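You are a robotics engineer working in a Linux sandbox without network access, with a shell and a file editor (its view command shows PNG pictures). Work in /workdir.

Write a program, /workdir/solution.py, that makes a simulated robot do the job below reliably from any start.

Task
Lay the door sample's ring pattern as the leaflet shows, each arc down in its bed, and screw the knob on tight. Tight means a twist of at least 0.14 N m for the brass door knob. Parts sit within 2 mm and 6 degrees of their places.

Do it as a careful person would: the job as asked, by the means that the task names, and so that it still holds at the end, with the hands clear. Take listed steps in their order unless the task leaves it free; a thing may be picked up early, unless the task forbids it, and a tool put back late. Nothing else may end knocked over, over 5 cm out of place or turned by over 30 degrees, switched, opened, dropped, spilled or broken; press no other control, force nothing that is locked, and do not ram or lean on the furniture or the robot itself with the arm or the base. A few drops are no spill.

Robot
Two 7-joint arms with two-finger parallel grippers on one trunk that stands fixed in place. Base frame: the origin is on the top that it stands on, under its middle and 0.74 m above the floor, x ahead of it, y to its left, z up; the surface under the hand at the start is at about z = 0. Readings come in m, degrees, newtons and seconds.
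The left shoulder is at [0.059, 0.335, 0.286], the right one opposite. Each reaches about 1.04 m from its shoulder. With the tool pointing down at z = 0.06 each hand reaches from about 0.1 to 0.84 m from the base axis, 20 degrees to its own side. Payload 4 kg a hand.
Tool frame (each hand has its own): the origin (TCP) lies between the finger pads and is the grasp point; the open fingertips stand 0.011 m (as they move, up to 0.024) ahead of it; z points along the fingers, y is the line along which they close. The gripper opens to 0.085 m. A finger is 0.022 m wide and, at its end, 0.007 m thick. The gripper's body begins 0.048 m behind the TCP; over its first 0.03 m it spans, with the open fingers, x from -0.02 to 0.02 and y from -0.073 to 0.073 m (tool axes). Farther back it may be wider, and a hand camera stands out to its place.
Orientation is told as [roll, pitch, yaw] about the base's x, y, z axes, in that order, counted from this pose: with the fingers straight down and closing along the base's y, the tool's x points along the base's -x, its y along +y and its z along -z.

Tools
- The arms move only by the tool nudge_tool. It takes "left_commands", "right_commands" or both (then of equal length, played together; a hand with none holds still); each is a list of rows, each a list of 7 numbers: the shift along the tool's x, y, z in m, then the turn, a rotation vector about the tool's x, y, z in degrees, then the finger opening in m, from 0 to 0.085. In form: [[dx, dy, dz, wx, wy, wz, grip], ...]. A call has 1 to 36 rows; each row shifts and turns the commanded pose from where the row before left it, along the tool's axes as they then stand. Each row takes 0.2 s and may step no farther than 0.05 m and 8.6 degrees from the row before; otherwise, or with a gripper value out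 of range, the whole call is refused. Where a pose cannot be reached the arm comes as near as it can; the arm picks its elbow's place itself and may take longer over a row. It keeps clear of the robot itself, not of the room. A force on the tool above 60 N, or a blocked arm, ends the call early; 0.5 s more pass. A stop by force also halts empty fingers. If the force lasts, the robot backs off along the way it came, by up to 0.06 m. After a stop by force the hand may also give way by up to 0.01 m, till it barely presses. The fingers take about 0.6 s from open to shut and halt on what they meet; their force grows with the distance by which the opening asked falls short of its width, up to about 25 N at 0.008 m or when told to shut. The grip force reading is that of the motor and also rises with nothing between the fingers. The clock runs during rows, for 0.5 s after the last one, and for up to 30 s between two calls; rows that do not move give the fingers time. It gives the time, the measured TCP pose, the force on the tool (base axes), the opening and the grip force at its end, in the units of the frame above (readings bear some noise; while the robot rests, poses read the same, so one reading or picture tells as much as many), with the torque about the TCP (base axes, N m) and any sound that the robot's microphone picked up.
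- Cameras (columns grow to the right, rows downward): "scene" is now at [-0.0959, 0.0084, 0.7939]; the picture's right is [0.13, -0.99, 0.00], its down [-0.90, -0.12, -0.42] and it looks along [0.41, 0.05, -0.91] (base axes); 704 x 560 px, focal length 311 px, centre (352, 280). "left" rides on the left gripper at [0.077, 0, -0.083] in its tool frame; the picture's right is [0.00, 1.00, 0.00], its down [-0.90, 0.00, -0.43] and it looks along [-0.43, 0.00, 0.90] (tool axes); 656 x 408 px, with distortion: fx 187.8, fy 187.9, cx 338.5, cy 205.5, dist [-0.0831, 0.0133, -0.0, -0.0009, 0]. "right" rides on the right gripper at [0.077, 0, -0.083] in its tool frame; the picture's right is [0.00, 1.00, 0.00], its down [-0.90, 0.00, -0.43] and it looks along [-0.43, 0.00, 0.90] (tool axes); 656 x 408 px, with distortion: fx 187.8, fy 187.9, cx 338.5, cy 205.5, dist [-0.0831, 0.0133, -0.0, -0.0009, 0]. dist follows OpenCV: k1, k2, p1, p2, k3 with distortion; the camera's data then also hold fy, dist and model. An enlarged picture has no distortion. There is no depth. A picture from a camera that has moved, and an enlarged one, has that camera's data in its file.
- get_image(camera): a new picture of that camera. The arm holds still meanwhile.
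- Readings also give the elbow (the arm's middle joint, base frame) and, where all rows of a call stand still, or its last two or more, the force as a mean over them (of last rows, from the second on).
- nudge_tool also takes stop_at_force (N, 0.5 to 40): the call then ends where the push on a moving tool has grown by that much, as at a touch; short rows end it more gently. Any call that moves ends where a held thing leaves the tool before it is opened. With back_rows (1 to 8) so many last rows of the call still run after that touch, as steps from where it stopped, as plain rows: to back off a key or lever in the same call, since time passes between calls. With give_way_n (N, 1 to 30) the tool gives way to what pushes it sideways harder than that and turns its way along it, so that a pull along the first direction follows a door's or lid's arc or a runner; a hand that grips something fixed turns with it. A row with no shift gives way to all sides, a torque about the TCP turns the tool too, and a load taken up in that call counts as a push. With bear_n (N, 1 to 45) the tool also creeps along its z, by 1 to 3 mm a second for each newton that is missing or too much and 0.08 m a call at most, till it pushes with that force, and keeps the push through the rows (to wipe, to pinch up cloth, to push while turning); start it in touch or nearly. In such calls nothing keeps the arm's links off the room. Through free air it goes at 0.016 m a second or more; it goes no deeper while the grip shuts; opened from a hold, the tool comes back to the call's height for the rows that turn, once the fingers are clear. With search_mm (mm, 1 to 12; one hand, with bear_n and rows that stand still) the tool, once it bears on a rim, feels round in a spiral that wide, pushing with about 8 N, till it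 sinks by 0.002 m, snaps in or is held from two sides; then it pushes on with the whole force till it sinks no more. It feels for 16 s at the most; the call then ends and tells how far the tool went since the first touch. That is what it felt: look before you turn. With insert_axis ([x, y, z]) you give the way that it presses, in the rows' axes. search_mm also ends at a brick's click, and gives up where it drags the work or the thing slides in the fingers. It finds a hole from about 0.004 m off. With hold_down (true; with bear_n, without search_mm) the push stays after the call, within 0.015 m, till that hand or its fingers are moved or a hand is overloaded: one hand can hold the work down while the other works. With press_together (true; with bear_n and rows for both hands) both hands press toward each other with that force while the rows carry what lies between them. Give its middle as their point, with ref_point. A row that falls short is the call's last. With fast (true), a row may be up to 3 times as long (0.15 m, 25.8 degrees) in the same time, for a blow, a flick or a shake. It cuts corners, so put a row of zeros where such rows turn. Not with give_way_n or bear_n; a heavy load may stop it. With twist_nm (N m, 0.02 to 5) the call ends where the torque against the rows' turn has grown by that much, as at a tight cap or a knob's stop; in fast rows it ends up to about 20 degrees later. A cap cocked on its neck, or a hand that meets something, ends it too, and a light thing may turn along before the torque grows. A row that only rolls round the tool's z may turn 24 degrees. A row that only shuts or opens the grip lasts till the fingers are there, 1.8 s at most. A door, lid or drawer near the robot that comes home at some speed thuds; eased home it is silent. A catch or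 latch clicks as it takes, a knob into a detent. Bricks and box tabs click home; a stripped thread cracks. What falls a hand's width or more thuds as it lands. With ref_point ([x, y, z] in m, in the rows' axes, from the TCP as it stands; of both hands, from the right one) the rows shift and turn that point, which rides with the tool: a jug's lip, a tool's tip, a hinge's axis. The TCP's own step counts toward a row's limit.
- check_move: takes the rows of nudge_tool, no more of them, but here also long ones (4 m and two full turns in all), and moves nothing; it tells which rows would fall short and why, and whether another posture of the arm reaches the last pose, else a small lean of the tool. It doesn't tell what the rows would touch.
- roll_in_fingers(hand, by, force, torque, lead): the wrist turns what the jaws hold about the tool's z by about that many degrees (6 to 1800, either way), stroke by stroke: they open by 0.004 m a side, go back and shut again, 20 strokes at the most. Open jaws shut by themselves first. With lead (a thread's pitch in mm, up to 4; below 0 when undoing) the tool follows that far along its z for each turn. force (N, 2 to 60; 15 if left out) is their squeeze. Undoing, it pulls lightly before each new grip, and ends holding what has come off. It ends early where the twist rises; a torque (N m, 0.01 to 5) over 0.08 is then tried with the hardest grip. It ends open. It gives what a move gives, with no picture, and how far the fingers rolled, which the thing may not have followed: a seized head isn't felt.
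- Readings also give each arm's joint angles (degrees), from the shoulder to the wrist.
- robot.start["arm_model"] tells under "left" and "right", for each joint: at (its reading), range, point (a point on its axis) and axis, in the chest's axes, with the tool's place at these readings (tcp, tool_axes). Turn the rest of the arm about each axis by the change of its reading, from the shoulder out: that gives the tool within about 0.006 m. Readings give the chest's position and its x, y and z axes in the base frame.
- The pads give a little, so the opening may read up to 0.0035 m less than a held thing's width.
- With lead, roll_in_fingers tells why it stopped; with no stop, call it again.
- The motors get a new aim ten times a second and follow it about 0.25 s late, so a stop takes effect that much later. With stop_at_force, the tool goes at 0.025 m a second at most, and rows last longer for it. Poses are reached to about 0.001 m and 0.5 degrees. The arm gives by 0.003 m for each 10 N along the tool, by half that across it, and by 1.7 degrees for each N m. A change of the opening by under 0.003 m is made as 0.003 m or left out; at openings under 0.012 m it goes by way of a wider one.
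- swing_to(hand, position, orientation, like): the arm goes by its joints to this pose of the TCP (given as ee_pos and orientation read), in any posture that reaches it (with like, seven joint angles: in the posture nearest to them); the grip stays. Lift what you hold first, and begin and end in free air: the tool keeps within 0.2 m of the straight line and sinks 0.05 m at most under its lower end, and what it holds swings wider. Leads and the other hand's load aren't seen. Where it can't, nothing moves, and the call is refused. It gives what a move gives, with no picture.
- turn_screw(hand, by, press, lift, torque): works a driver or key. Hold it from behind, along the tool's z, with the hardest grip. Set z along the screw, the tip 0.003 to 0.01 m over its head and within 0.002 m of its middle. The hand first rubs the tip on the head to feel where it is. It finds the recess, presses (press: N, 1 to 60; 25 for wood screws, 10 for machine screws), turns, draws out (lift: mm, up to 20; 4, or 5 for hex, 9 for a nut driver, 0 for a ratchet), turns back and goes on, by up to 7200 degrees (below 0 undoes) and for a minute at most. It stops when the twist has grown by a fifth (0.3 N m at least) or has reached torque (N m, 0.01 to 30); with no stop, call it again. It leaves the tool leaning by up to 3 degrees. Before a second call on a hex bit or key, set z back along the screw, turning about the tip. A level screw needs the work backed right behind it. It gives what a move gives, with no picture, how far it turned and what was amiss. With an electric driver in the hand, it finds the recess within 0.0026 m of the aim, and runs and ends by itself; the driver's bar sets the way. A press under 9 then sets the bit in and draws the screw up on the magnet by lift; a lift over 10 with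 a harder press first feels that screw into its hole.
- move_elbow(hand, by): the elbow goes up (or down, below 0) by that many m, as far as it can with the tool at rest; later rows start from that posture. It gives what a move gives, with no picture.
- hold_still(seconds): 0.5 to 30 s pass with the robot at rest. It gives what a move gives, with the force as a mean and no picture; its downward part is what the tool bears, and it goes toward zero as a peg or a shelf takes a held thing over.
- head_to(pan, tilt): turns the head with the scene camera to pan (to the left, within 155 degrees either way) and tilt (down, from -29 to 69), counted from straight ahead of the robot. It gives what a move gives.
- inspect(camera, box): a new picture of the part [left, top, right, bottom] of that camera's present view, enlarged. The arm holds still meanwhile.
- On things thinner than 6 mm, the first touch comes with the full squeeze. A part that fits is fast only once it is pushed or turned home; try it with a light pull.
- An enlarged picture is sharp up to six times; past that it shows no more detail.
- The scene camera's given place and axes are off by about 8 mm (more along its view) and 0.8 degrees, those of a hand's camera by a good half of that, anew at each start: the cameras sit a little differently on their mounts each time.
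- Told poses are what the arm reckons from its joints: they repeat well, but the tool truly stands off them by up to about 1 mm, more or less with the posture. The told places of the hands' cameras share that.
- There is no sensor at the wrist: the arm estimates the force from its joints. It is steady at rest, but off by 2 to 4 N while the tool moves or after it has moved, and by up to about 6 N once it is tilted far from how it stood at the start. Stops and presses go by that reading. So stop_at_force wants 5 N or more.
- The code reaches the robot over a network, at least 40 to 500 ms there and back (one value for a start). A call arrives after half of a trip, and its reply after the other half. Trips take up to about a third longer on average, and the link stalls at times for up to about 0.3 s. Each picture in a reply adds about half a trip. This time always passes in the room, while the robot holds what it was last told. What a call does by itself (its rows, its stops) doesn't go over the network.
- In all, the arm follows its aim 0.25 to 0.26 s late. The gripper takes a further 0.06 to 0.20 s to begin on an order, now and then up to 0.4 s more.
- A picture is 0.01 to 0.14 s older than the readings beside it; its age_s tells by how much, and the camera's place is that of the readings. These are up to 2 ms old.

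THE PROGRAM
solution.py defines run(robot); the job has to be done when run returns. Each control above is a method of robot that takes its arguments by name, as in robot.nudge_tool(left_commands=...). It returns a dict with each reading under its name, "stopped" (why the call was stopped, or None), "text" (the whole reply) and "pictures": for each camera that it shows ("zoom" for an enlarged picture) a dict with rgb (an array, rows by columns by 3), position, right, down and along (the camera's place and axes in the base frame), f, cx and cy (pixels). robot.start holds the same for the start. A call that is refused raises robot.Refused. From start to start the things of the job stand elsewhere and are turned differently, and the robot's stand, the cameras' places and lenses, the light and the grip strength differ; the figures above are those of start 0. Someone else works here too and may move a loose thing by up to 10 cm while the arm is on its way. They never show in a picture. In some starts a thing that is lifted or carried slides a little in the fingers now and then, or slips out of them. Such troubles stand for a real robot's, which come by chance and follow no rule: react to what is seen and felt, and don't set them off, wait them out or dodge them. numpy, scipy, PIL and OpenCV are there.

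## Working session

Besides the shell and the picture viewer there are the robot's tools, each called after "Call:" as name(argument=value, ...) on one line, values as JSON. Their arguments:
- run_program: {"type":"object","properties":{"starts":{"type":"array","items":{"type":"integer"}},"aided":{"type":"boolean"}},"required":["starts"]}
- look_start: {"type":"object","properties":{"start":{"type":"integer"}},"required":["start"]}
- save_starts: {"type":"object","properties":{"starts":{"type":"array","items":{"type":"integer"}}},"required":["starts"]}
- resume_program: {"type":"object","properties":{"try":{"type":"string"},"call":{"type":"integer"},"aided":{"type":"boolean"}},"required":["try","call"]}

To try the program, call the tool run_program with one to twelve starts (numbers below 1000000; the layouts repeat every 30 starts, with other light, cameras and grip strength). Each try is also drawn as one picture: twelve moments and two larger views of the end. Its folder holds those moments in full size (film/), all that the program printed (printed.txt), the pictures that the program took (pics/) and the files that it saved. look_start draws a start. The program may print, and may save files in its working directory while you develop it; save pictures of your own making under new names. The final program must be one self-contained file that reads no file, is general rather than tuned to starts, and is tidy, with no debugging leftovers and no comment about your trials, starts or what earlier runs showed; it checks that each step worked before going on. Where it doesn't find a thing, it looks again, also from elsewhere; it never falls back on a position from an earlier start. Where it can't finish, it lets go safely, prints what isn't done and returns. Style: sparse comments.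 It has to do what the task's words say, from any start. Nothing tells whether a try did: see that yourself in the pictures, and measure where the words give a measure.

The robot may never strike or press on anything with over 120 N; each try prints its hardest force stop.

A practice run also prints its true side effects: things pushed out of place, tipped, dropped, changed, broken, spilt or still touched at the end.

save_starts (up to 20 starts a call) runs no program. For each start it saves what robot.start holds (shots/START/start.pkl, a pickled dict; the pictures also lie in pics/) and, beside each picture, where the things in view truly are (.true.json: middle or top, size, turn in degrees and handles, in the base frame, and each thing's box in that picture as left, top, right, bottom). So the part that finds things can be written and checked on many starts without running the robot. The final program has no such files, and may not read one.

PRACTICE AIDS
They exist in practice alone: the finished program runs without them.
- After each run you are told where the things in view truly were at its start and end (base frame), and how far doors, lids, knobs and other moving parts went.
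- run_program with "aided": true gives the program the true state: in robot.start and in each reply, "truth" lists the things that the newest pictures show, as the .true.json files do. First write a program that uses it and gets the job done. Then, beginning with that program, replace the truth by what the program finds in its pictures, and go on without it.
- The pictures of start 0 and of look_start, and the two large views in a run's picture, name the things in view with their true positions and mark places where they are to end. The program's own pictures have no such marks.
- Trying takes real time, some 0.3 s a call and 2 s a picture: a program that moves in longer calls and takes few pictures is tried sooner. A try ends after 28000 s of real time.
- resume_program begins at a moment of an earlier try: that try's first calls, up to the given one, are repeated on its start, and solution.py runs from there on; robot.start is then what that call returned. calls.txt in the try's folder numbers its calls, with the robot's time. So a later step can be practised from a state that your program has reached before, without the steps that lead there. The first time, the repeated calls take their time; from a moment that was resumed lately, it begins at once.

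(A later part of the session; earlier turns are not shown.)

```bash
cd /workdir; ls; wc -l src/*.py dev/*.py; cat src/a_geom.py
```

```text
dev
pics
runs
shots
solution.py
src
start0
v
   231 src/a_geom.py
   221 src/b_vision.py
    73 src/c_fixtures.py
   154 src/d_motion.py
   118 src/e_rig.py
   138 src/f_plan.py
   240 src/g_job.py
    19 dev/cal0.py
    56 dev/cal1.py
    56 dev/cal2.py
    25 dev/e3.py
    38 dev/e4.py
    23 dev/e5.py
    17 dev/e6.py
    27 dev/hook.py
    58 dev/kin0.py
    53 dev/lib.py
    10 dev/mont.py
    20 dev/room.py
    12 dev/show.py
    11 dev/t1.py
    17 dev/t10.py
    18 dev/t11.py
    11 dev/t12.py
    19 dev/t13.py
    15 dev/t2.py
    12 dev/t3.py
    10 dev/t4.py
    16 dev/t5.py
    24 dev/t6.py
    15 dev/t7.py
    23 dev/t8.py
     6 dev/t9.py
    30 dev/x1.py
    11 dev/x2.py
    24 dev/x3.py
  1851 total
"""Lay the door sample's arcs in their beds in the leaflet's order, then screw the knob on."""
import itertools
from dataclasses import dataclass

import cv2
import numpy as np
from scipy.ndimage import map_coordinates
from scipy.optimize import least_squares
from scipy.spatial.transform import Rotation

DEG = np.pi / 180
HANDS = ("left", "right")
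DOWN = np.diag([-1.0, 1.0, -1.0, 1.0])

# A part's frame lies on its top face; an arc's at mid length, with x towards its convex side.
ARCS = {"inner": (0.0335, 90), "middle": (0.0665, 45), "outer": (0.0995, 45), "corner": (0.0295, 45)}
ARC_WIDTH, ARC_HEIGHT, END_GAP = 0.015, 0.014, 0.00175
KNOB_PROFILE = ((0.0, 0.013), (0.003, 0.016), (0.013, 0.016), (0.018, 0.0085), (0.031, 0.0085), (0.033, 0.011), (0.037, 0.011))
KNOB_HEIGHT, KNOB_WIDTH = 0.037, 0.032

# The door's frame lies on the table under the stud, with x away from the name plate.
DOOR_HALF, DOOR_TOP, BED_FLOOR, WALL_TOP, WALL_OFFSET, CORNER_CENTRE = 0.13, 0.016, 0.018, 0.021, 0.00925, 0.12
TABLE_HALF = 0.63

# The leaflet's frame lies on the table in the middle of its foot, with x towards its back.
LEAFLET_HALF, LEAFLET_TOP, LEAFLET_LEAN, LEAFLET_DEPTH = 0.21, 0.265, 0.505, 0.195

# The leaflet's steps: the kind of arc, and each bed's bearing from the stud with its colour.
STEPS = (
    ("inner", {180: "teal", 0: "cream"}),
    ("middle", {45: "gold", -45: "cream", -135: "gold", 135: "cream"}),
    ("outer", {45: "teal", -45: "gold", -135: "teal", 135: "gold"}),
    ("corner", {45: "cream", -45: "cream", -135: "cream", 135: "cream"}),
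)
COLOURS = {kind: set(colours.values()) for kind, colours in STEPS}


def frame(position=(0, 0, 0), turn=(0, 0, 0)):
    matrix = np.eye(4)
    matrix[:3, :3] = Rotation.from_rotvec(turn).as_matrix()
    matrix[:3, 3] = position
    return matrix


def flat(x=0.0, y=0.0, z=0.0, yaw=0.0):
    return frame((x, y, z), (0, 0, yaw))


def between(start, end):
    """Shift and rotation vector that lead from one frame to another, in the first one's axes."""
    step = np.linalg.inv(start) @ end
    return np.r_[step[:3, 3], Rotation.from_matrix(step[:3, :3]).as_rotvec()]


def apply(matrix, points):
    return np.asarray(points) @ matrix[:3, :3].T + matrix[:3, 3]


def local(matrix, points):
    return (np.asarray(points) - matrix[:3, 3]) @ matrix[:3, :3]


def yaw_of(matrix):
    return np.arctan2(matrix[1, 0], matrix[0, 0])


def tilt_of(matrix):
    return np.arccos(min(1.0, abs(matrix[2, 2])))


def spokes(angles):
    return np.stack([np.cos(angles), np.sin(angles), np.zeros_like(angles)], -1)


def arc_line(kind, offset, count, trim=END_GAP):
    """Points along an arc, offset from its centre line, and their radial directions."""
    radius, half = ARCS[kind]
    reach = half * DEG - np.arcsin(trim / (radius + offset))
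    radial = spokes(np.linspace(-reach, reach, count))
    return radial * (radius + offset) - (radius, 0, 0), radial


ARC_SIDES = (slice(0, 40), slice(40, 52), slice(52, 92), slice(92, 104))


def arc_edges(kind, half_width=ARC_WIDTH / 2, gap=END_GAP, clear=0.0015):
    """Points round an arc and their outward normals."""
    radius, half = ARCS[kind]
    points, normals = [], []
    for side in (-1, 1):
        line, radial = arc_line(kind, side * half_width, 40, gap + clear)
        along, across = spokes(side * DEG * np.array([half, half + 90.0]))
        end = (radius + np.linspace(-1, 1, 12)[:, None] * (half_width - clear)) * along - gap * across - (radius, 0, 0)
        points += [line, end]
        normals += [side * radial, np.tile(across, (12, 1))]
    return np.vstack(points), np.vstack(normals)


def outside(gaps):
    """Distance from a solid, given the distances from its pairs of faces."""
    return np.linalg.norm(np.maximum(gaps, 0), axis=-1) + np.minimum(gaps.max(-1), 0)


def box_distance(points, low, high):
    return outside(np.maximum(np.subtract(low, points), np.subtract(points, high)))


def rod_distance(points, start, end, radius):
    along = np.clip((points - start) @ (end - start) / ((end - start) @ (end - start)), 0, 1)
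    return np.linalg.norm(points - start - along[..., None] * (end - start), axis=-1) - radius


@dataclass(eq=False)
class Part:
    kind: str
    colour: str
    pose: np.ndarray
    score: float = 1.0

    @property
    def place(self):
        return self.pose[:3, 3]

    @property
    def height(self):
        return KNOB_HEIGHT if self.kind == "knob" else ARC_HEIGHT

    @property
    def length(self):
        return KNOB_WIDTH if self.kind == "knob" else 2 * ARCS[self.kind][0] * ARCS[self.kind][1] * DEG

    @property
    def name(self):
        return "brass knob" if self.kind == "knob" else f"{self.colour} {self.kind} arc"

    def at(self, pose):
        return Part(self.kind, self.colour, pose, self.score)

    def slices(self):
        """Convex pieces of the part's body, as points in the base frame."""
        if self.kind == "knob":
            circle = spokes(np.linspace(0, 2 * np.pi, 24, endpoint=False))
            ribs = [circle * radius - (0, 0, depth) for depth, radius in KNOB_PROFILE]
        else:
            sides = [arc_line(self.kind, side * ARC_WIDTH / 2, 13)[0] for side in (-1, 1)]
            ribs = np.stack(sides + [side - (0, 0, ARC_HEIGHT) for side in sides], 1)
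        return [apply(self.pose, np.vstack(pair)) for pair in zip(ribs[:-1], ribs[1:])]

    def points(self):
        return np.vstack(self.slices())

    def core(self):
        """Points along the middle of the part's body."""
        line = np.zeros((1, 3)) if self.kind == "knob" else arc_line(self.kind, 0, 15, 0.005)[0]
        return apply(self.pose, line - (0, 0, 0.007))

    def distance(self, points):
        x, y, z = local(self.pose, points).T
        upright = abs(z + self.height / 2) - self.height / 2
        if self.kind == "knob":
            return outside(np.c_[np.hypot(x, y) - KNOB_WIDTH / 2, upright])
        radius, half = ARCS[self.kind]
        beyond = (abs(np.arctan2(y, x + radius)) - half * DEG) * radius + END_GAP
        return outside(np.c_[abs(np.hypot(x + radius, y) - radius) - ARC_WIDTH / 2, beyond, upright])


def beds():
    """Every arc as it lies in its bed, in the door's frame, grouped by the leaflet's steps."""
    steps = []
    for kind, colours in STEPS:
        radius = ARCS[kind][0]
        seat = flat(radius, 0, BED_FLOOR + ARC_HEIGHT)
        if kind == "corner":
            seat = flat(CORNER_CENTRE * np.sqrt(2), yaw=np.pi) @ seat
        steps.append([Part(kind, colour, flat(yaw=bearing * DEG) @ seat) for bearing, colour in colours.items()])
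    return steps


def door_walls():
    """Points along the tops of the beds' walls and their normals, in the door's frame."""
    points, normals = [], []
    for bed in itertools.chain(*beds()):
        line, normal = arc_edges(bed.kind, WALL_OFFSET, 0.0, 0.004)
        points.append(apply(bed.pose, line[::2] + (0, 0, WALL_TOP - bed.place[2])))
        normals.append(normal[::2] @ bed.pose[:3, :3].T)
    return np.vstack(points), np.vstack(normals)


def door_rim():
    """Points along the door's upper edge and their normals."""
    side = np.c_[np.full(60, DOOR_HALF), np.linspace(-0.97, 0.97, 60) * DOOR_HALF, np.full(60, DOOR_TOP)]
    turns = [flat(yaw=quarter * np.pi / 2) for quarter in range(4)]
    return np.vstack([apply(turn, side) for turn in turns]), np.repeat([turn[:3, 0] for turn in turns], 60, axis=0)


def knob_edges():
    """The rims of the knob's top and of its head, with their outward normals."""
    circle = spokes(np.linspace(0, 2 * np.pi, 48, endpoint=False))
    return np.vstack([circle * radius - (0, 0, depth) for depth, radius in KNOB_PROFILE[:2]]), np.vstack([circle, circle])


def leaflet_edges():
    """Points along the leaflet's foot and sides, with their outward normals."""
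    up, across = np.array([LEAFLET_LEAN, 0, 1]), np.array([0, 1.0, 0])
    foot = np.linspace(-0.97, 0.97, 80)[:, None] * LEAFLET_HALF * across
    side = np.linspace(0.005, 0.15, 25)[:, None] * up
    points = np.vstack([foot, side + LEAFLET_HALF * across, side - LEAFLET_HALF * across]) + 0.001 * up
    return points, np.repeat([-up / np.linalg.norm(up), across, -across], [80, 25, 25], axis=0)


def leaflet_corners():
    top = LEAFLET_TOP * LEAFLET_LEAN
    return np.array([(x, y, z) for y in (-LEAFLET_HALF, LEAFLET_HALF) for x, z in ((0, 0), (top, LEAFLET_TOP), (LEAFLET_DEPTH, 0))])


def fingertip(opening):
    """How far the fingertips stand ahead of the TCP."""
    return 0.0238 - 0.0128 * ((opening - 0.008) / 0.077) ** 2


def finger_ribs(opening):
    """Corners of both fingers' cross-sections from the tip to the palm, in the tool's frame."""
    half, tip = opening / 2, fingertip(opening)
    sections = ((tip, 0.011, half, half + 0.007), (tip - 0.010, 0.011, half, half + 0.0135), (tip - 0.037, 0.011, half, half + 0.0135),
                (tip - 0.050, 0.020, half / 2, half + 0.024), (-0.073, 0.020, 0, 0.062 + half / 4))
    return np.array([[[(x, side * y, z) for x in (-depth, depth) for y in (inner, outer)]
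                      for z, depth, inner, outer in sections] for side in (-1, 1)])


WALLS, RIM = (*door_walls(), "wall"), (*door_rim(), "first")
```

```bash
cd /workdir; cat src/b_vision.py src/c_fixtures.py
```

```text
FINEST_PIXEL = 0.00025
NUDGES = [frame(step[:3], step[3:]) for step in np.eye(6) * 1e-5]
ON_TABLE = (0.02, 0.02, 1e-4, 1e-4, 1e-4, 0.5)
ANYHOW = (0.02, 0.02, 0.02, 0.3, 0.3, 0.5)


class View:
    """A picture without distortion; mount corrects the camera's told place."""

    def __init__(self, camera, picture, mount, distance=1.0):
        self.camera, self.mount, self.tint = camera, mount, np.zeros(2)
        self.told = camera_frame(picture)
        scale = min(1.0, distance / picture["f"] / FINEST_PIXEL)
        self.focal = picture["f"] * scale
        self.centre = np.array([picture["cx"], picture["cy"]]) * scale - 0.5
        rgb = cv2.resize(np.asarray(picture["rgb"], np.float32), None, fx=scale, fy=scale, interpolation=cv2.INTER_AREA)
        self.log = np.log(cv2.GaussianBlur(rgb, (0, 0), 0.8) + 12)
        red, green, blue = np.moveaxis(self.log, 2, 0)
        self.warm, self.green, self.light = red - blue, 2 * green - red - blue, (red + green) / 2
        self.hidden, self.blockers = np.zeros(self.warm.shape, np.uint8), []

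    @property
    def pose(self):
        return self.told @ self.mount

    def project(self, points):
        rays = local(self.pose, points)
        return rays[..., :2] / np.maximum(rays[..., 2:], 1e-3) * self.focal + self.centre

    def ground(self, pixels, height):
        pose = self.pose
        rays = np.c_[(pixels - self.centre) / self.focal, np.ones(len(pixels))] @ pose[:3, :3].T
        return pose[:3, 3] + rays * (height - pose[2, 3]) / np.minimum(rays[:, 2:], -1e-3)

    def sample(self, image, points):
        pixels = self.project(points)
        where = [pixels[..., 1], pixels[..., 0]]
        if image.ndim == 2:
            return map_coordinates(image, where, order=1, cval=np.nan, output=float)
        return np.stack([map_coordinates(image[..., c], where, order=1, cval=np.nan) for c in range(3)], -1)

    def silhouette(self, pieces, grow=0):
        mask = np.zeros_like(self.hidden)
        for piece in pieces:
            piece = piece[local(self.pose, piece)[:, 2] > 0.005]
            if len(piece) < 3:
                continue
            hull = cv2.convexHull(np.clip(self.project(piece) * 8, -1e5, 1e5).round().astype(np.int32))
            cv2.fillConvexPoly(mask, hull, 1, shift=3)
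        return cv2.dilate(mask, np.ones((2 * grow + 1,) * 2, np.uint8))

    def hide(self, pieces=()):
        """Mark what the robot and these further convex pieces cover."""
        self.hidden = self.silhouette(self.blockers + list(pieces), 2)

    def pixel_size(self, point):
        return max(0.03, local(self.pose, point)[2]) / self.focal


def camera_frame(picture):
    axes = np.array([picture["right"], picture["down"], picture["along"]]).T
    return frame(picture["position"], Rotation.from_matrix(axes).as_rotvec())


def find_edges(view, points, normals, span, style):
    """Search along each normal; gives the pixels found, their normals and which of them count.

    style is "first" (the innermost edge), "strongest" or "wall" (the middle of a bright band).
    """
    size = view.pixel_size(points.mean(0))
    step = 0.4 * size
    flank = max(2, round(0.0011 / step)) if style == "wall" else 0
    half = int(max(span, 1.5 * size) / step) + flank + 1
    lines = points[:, None] + np.arange(-half, half + 1)[None, :, None] * step * normals[:, None]
    pixels = view.project(lines)
    tangent = view.project(points + step * np.cross(normals, np.linalg.svd(normals[::3])[2][2])) - pixels[:, half]
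    across = tangent[:, ::-1] * (1, -1) / np.maximum(np.linalg.norm(tangent, axis=1, keepdims=True), 1e-9)
    pitch = np.maximum(np.abs(((pixels[:, half + 1] - pixels[:, half]) * across).sum(1)), 0.05)[:, None]
    if style == "wall":
        slope = np.gradient(view.sample(view.light, lines), axis=1) / pitch
        strength = np.pad((slope[:, :-2 * flank] - slope[:, 2 * flank:]) / 2, ((0, 0), (flank, flank)), "edge")
    else:
        strength = np.sqrt((np.gradient(view.sample(view.log, lines), axis=1) ** 2).mean(2)) / pitch
    seen = np.isfinite(strength).all(1) & (np.nan_to_num(view.sample(view.hidden, lines), nan=1).max(1) == 0)
    strength = np.nan_to_num(strength)
    before, middle, after = strength[:, :-2], strength[:, 1:-1], strength[:, 2:]
    floor = np.maximum(0.025, 0.3 * strength.max(1, keepdims=True))
    peaks = (middle > before) & (middle >= after) & (middle > floor)
    index = (peaks if style == "first" else peaks * middle).argmax(1)
    rows = np.arange(len(points))
    low, top, high = before[rows, index], middle[rows, index], after[rows, index]
    part = np.clip((high - low) / np.maximum(4 * top - 2 * low - 2 * high, 1e-9), -0.5, 0.5)[:, None]
    found = pixels[rows, index + 1] + part * (pixels[rows, index + 2] - pixels[rows, index]) / 2
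    return found, across, seen & peaks.any(1), seen


def fit(view, guess, groups, spread, spans, prior=None):
    """Move a frame until its model edges lie on the picture's; spread is how far it may go, axis by axis.

    groups are (points, normals, style). Gives the frame, which points it explains and which are in sight.
    """
    points = np.vstack([group[0] for group in groups])
    prior = guess if prior is None else prior
    pose, spread = guess, np.asarray(spread, float)
    for span in spans:
        size = view.pixel_size(apply(pose, points.mean(0)))
        searches = [find_edges(view, apply(pose, line), normals @ pose[:3, :3].T, span, style) for line, normals, style in groups]
        found, across, good, seen = (np.concatenate(column) for column in zip(*searches))
        if good.sum() < 12:
            return pose, np.zeros_like(good), seen
        width = max(0.7, span / size / 4)
        for _ in range(4):
            here = view.project(apply(pose, points))
            miss = ((found - here) * across).sum(1)
            slopes = np.stack([((view.project(apply(pose @ nudge, points)) - here) * across).sum(1) / 1e-5 for nudge in NUDGES], 1)
            weight = good / (1 + (miss / width) ** 2) ** 2 / 2.0
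            change = np.linalg.solve((slopes.T * weight) @ slopes + np.diag(spread ** -2),
                                     (slopes.T * weight) @ miss - between(prior, pose) / spread ** 2)
            pose = pose @ frame(change[:3], change[3:])
    return pose, good & (np.abs(miss) < max(1.0, 0.0005 / size)), seen


def share(fits, seen):
    return fits.sum() / max(1, seen.sum())


def fit_part(view, part, spread, spans):
    """The part where the picture shows it; its score is the share of its edges in sight that fit."""
    edges = knob_edges() if part.kind == "knob" else arc_edges(part.kind)
    pose, fits, seen = fit(view, part.pose, [(*edges, "strongest" if part.kind == "knob" else "first")], spread, spans)
    return Part(part.kind, part.colour, pose, share(fits, seen) * (fits.sum() > 20)), fits, seen


def arc_colour(view, part):
    """The colour of an arc's top face, or None if that isn't one even colour of the set."""
    face = apply(part.pose, np.vstack([arc_line(part.kind, offset, 25, 0.005)[0] for offset in (-0.003, 0, 0.003)]))
    face = face[view.sample(view.hidden, face) == 0]
    if len(face) < 9:
        return None
    tones = np.c_[view.sample(view.warm, face), view.sample(view.green, face)]
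    warm, green = np.median(tones, axis=0) - view.tint
    part.tone = (warm, green, np.median(view.sample(view.light, face)), np.percentile(abs(tones - np.median(tones, axis=0)).max(1), 90))
    if warm < 0 and green > 0.17:
        return "teal"
    if warm > 0.1 and green > 0.17 and green + warm / 4 > 0.26:
        return "gold"
    return "cream" if -0.1 < warm < 0.45 and -0.05 < green < 0.2 else None


def arc_guesses(view, top):
    """Smooth patches of the picture that have about the shape of an arc's top face at this height."""
    slope = np.sqrt((cv2.Sobel(view.log, -1, 1, 0) ** 2 + cv2.Sobel(view.log, -1, 0, 1) ** 2).mean(2)) / 8
    models = {kind: arc_line(kind, 0, 60)[0] for kind in ARCS}
    for limit in (0.02, 0.035, 0.055, 0.085):
        smooth = ((slope < limit) & (view.hidden == 0)).astype(np.uint8)
        _, labels, stats, _ = cv2.connectedComponentsWithStats(smooth, connectivity=4)
        for label in 1 + np.flatnonzero((stats[1:, 4] > 15) & (stats[1:, 4] < 60000)):
            left, upper, width, height, area = stats[label]
            pixels = np.argwhere(labels[upper:upper + height, left:left + width] == label)[::1 + area // 600, ::-1]
            patch = view.ground(pixels + (left, upper), top)
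            middle = patch.mean(0)
            variances, axes = np.linalg.eigh(np.cov(patch[:, :2].T))
            across, along = ((patch - middle)[:, :2] @ axes).T
            outward = axes[:, 0] * (-1 if (across * along ** 2).mean() > 0 else 1)
            for kind, line in models.items():
                if not 0.7 < np.sqrt(variances[1]) / line[:, 1].std() < 1.3:
                    continue
                pose = flat(*middle, np.arctan2(outward[1], outward[0])) @ frame(-line.mean(0))
                radius = ARCS[kind][0]
                offset = np.linalg.norm(local(pose, patch) + (radius, 0, 0), axis=1) - radius
                if np.sqrt((offset ** 2).mean()) < 0.0058:
                    yield Part(kind, None, pose)


def find_arcs(view, wanted, top=ARC_HEIGHT, spread=ON_TABLE):
    """Arcs that a picture shows whole, at places for which wanted(point) holds."""
    found = []
    for guess in arc_guesses(view, top):
        if not wanted(guess.place) or view.pixel_size(guess.place) > 0.002:
            continue
        if any(part.score > 0.9 and part.distance(guess.place[None])[0] < 0.002 and part.length >= guess.length for part in found):
            continue
        part, fits, seen = fit_part(view, guess, spread, (0.006, 0.004, 0.002))
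        sides = [fits[side].mean() for side in ARC_SIDES]
        if part.score > 0.78 and min(sides) > 0.4:
            part.colour = arc_colour(view, part)
            found += [part] if part.colour in COLOURS[part.kind] else []
    return distinct(found)


def distinct(parts):
    """The parts without those that overlap a better one."""
    kept = []
    for part in sorted(parts, key=lambda part: -part.score - part.length):
        if all(other.distance(part.core()).min() > 0 for other in kept):
            kept.append(part)
    return kept


def find_knobs(view, wanted):
    """Brass blobs with the outline of a standing knob."""
    brass = (view.green > view.tint[1] + 0.15) & (view.warm > view.tint[0] + 0.15) & (view.hidden == 0)
    count, labels, stats, middles = cv2.connectedComponentsWithStats(cv2.morphologyEx(brass.astype(np.uint8), cv2.MORPH_OPEN, np.ones((3, 3))))
    found = []
    for label in range(1, count):
        place = view.ground(middles[label:label + 1], 0.024)[0]
        if not wanted(place) or not 0.0004 < stats[label, 4] * view.pixel_size(place) ** 2 < 0.003:
            continue
        knob = Part("knob", "brass", flat(*place[:2], KNOB_HEIGHT))
        shape = view.silhouette(knob.slices()) > 0
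        if not shape.any():
            continue
        knob.pose[:2, 3] += (place - view.ground(np.argwhere(shape)[:, ::-1].mean(0)[None], 0.024)[0])[:2]
        shape, blob = view.silhouette(knob.slices()) > 0, labels == label
        overlap = (shape & blob).sum() / (shape | blob).sum()
        if overlap > 0.5:
            knob = fit_part(view, knob, ON_TABLE, (0.005, 0.003, 0.0012))[0]
            found += [knob] if knob.score > 0.65 else []
    return found


def best_match(view, image, template, bases, reach, cell=0.0025):
    """Slide a template over the picture in the plane of each base frame; gives the best frame and its score."""
    margin = int(reach / cell)
    size = np.array(template.shape) + 2 * margin
    corners = np.array([(0, 0), (size[0] - 1, 0), (0, size[1] - 1), size - 1])
    best = (None, -1.0)
    for base in bases:
        pixels = view.project(apply(base, np.c_[(corners - (size - 1) / 2) * cell, np.zeros(4)]))
        warp = cv2.getPerspectiveTransform(np.float32(corners[:, ::-1]), np.float32(pixels))
        above = cv2.warpPerspective(image, warp, tuple(size[::-1]), flags=cv2.INTER_LINEAR | cv2.WARP_INVERSE_MAP,
                                    borderValue=float(np.median(image)))
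        _, score, _, where = cv2.minMaxLoc(cv2.matchTemplate(above, template, cv2.TM_CCOEFF_NORMED))
        if score > best[1]:
            best = (base @ flat(*(np.array(where[::-1]) - margin) * cell), score)
    return best


def cells(half_x, half_y, cell=0.0025):
    return np.meshgrid(*(np.arange(-round(half / cell), round(half / cell) + 1) * cell for half in (half_x, half_y)), indexing="ij")


def find_door(view, bases, reach):
    """The door's frame as this picture tells it, or None."""
    x, y = cells(DOOR_HALF - 0.005, DOOR_HALF - 0.005)
    radii = {kind: np.hypot(x, y) for kind in ARCS} | {"corner": np.hypot(abs(x) - CORNER_CENTRE, abs(y) - CORNER_CENTRE)}
    template = sum(abs(radii[kind] - ARCS[kind][0]) < WALL_OFFSET + 0.001 for kind in ARCS).astype(np.float32)
    rise = flat(z=(DOOR_TOP + WALL_TOP) / 2)
    guess, score = best_match(view, view.warm, template, [base @ rise for base in bases], reach)
    if score < 0.4:
        return None
    door, fits, seen = fit(view, guess @ np.linalg.inv(rise), [WALLS], (0.02, 0.02, 0.01, 0.02, 0.02, 0.1), (0.005, 0.003, 0.002))
    return door if share(fits, seen) > 0.6 and fits.sum() > 200 else None


def face_name_plate(view, door):
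    """Turn the door's frame by quarters until the brass plate lies on its -x side."""
    x, y = cells(0.005, 0.03)
    strip = np.c_[x.ravel() - DOOR_HALF - 0.012, y.ravel(), np.full(x.size, 0.008)]
    turns = [door @ flat(yaw=quarter * np.pi / 2) for quarter in range(4)]
    return max(turns, key=lambda turn: np.nan_to_num(view.sample(view.green + view.light, apply(turn, strip))).mean())


def find_leaflet(view, around):
    """The leaflet's frame, from the step between the table and its white foot, or None."""
    x, y = cells(0.0125, LEAFLET_HALF + 0.015)
    template = ((x > 0) & (abs(y) < LEAFLET_HALF)).astype(np.float32)
    guess, score = best_match(view, view.light - view.warm, template, [around @ flat(yaw=yaw * DEG) for yaw in range(-30, 31, 2)], 0.15)
    if score < 0.6:
        return None
    leaflet, fits, seen = fit(view, guess, [(*leaflet_edges(), "strongest")], ON_TABLE, (0.006, 0.003))
    return leaflet if share(fits, seen) > 0.5 and fits.sum() > 40 else None


def calibrate(sightings, door):
    """The door's frame and each camera's mount from pairs of a view and the door in its camera's frame."""
    cameras = sorted({view.camera for view, _ in sightings})

    def unpack(values):
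        mounts = {camera: frame(row[:3], row[3:]) for camera, row in zip(cameras, values[3:].reshape(-1, 6))}
        return flat(values[0], values[1], 0, values[2]), mounts

    def misses(values):
        place, mounts = unpack(values)
        out = [values[3:] / np.tile([0.005, 0.005, 0.012] + [0.6 * DEG] * 3, len(cameras))]
        for view, seen in sightings:
            noise = 0.0005 + seen[2, 3] / view.focal
            out.append(between(place, view.told @ mounts[view.camera] @ seen) / (noise * np.array([1, 1, 2, 10, 10, 5])))
        return np.concatenate(out)

    start = np.r_[door[:2, 3], yaw_of(door), np.zeros(6 * len(cameras))]
    return unpack(least_squares(misses, start, loss="soft_l1", f_scale=2.0, x_scale=0.01).x)
```

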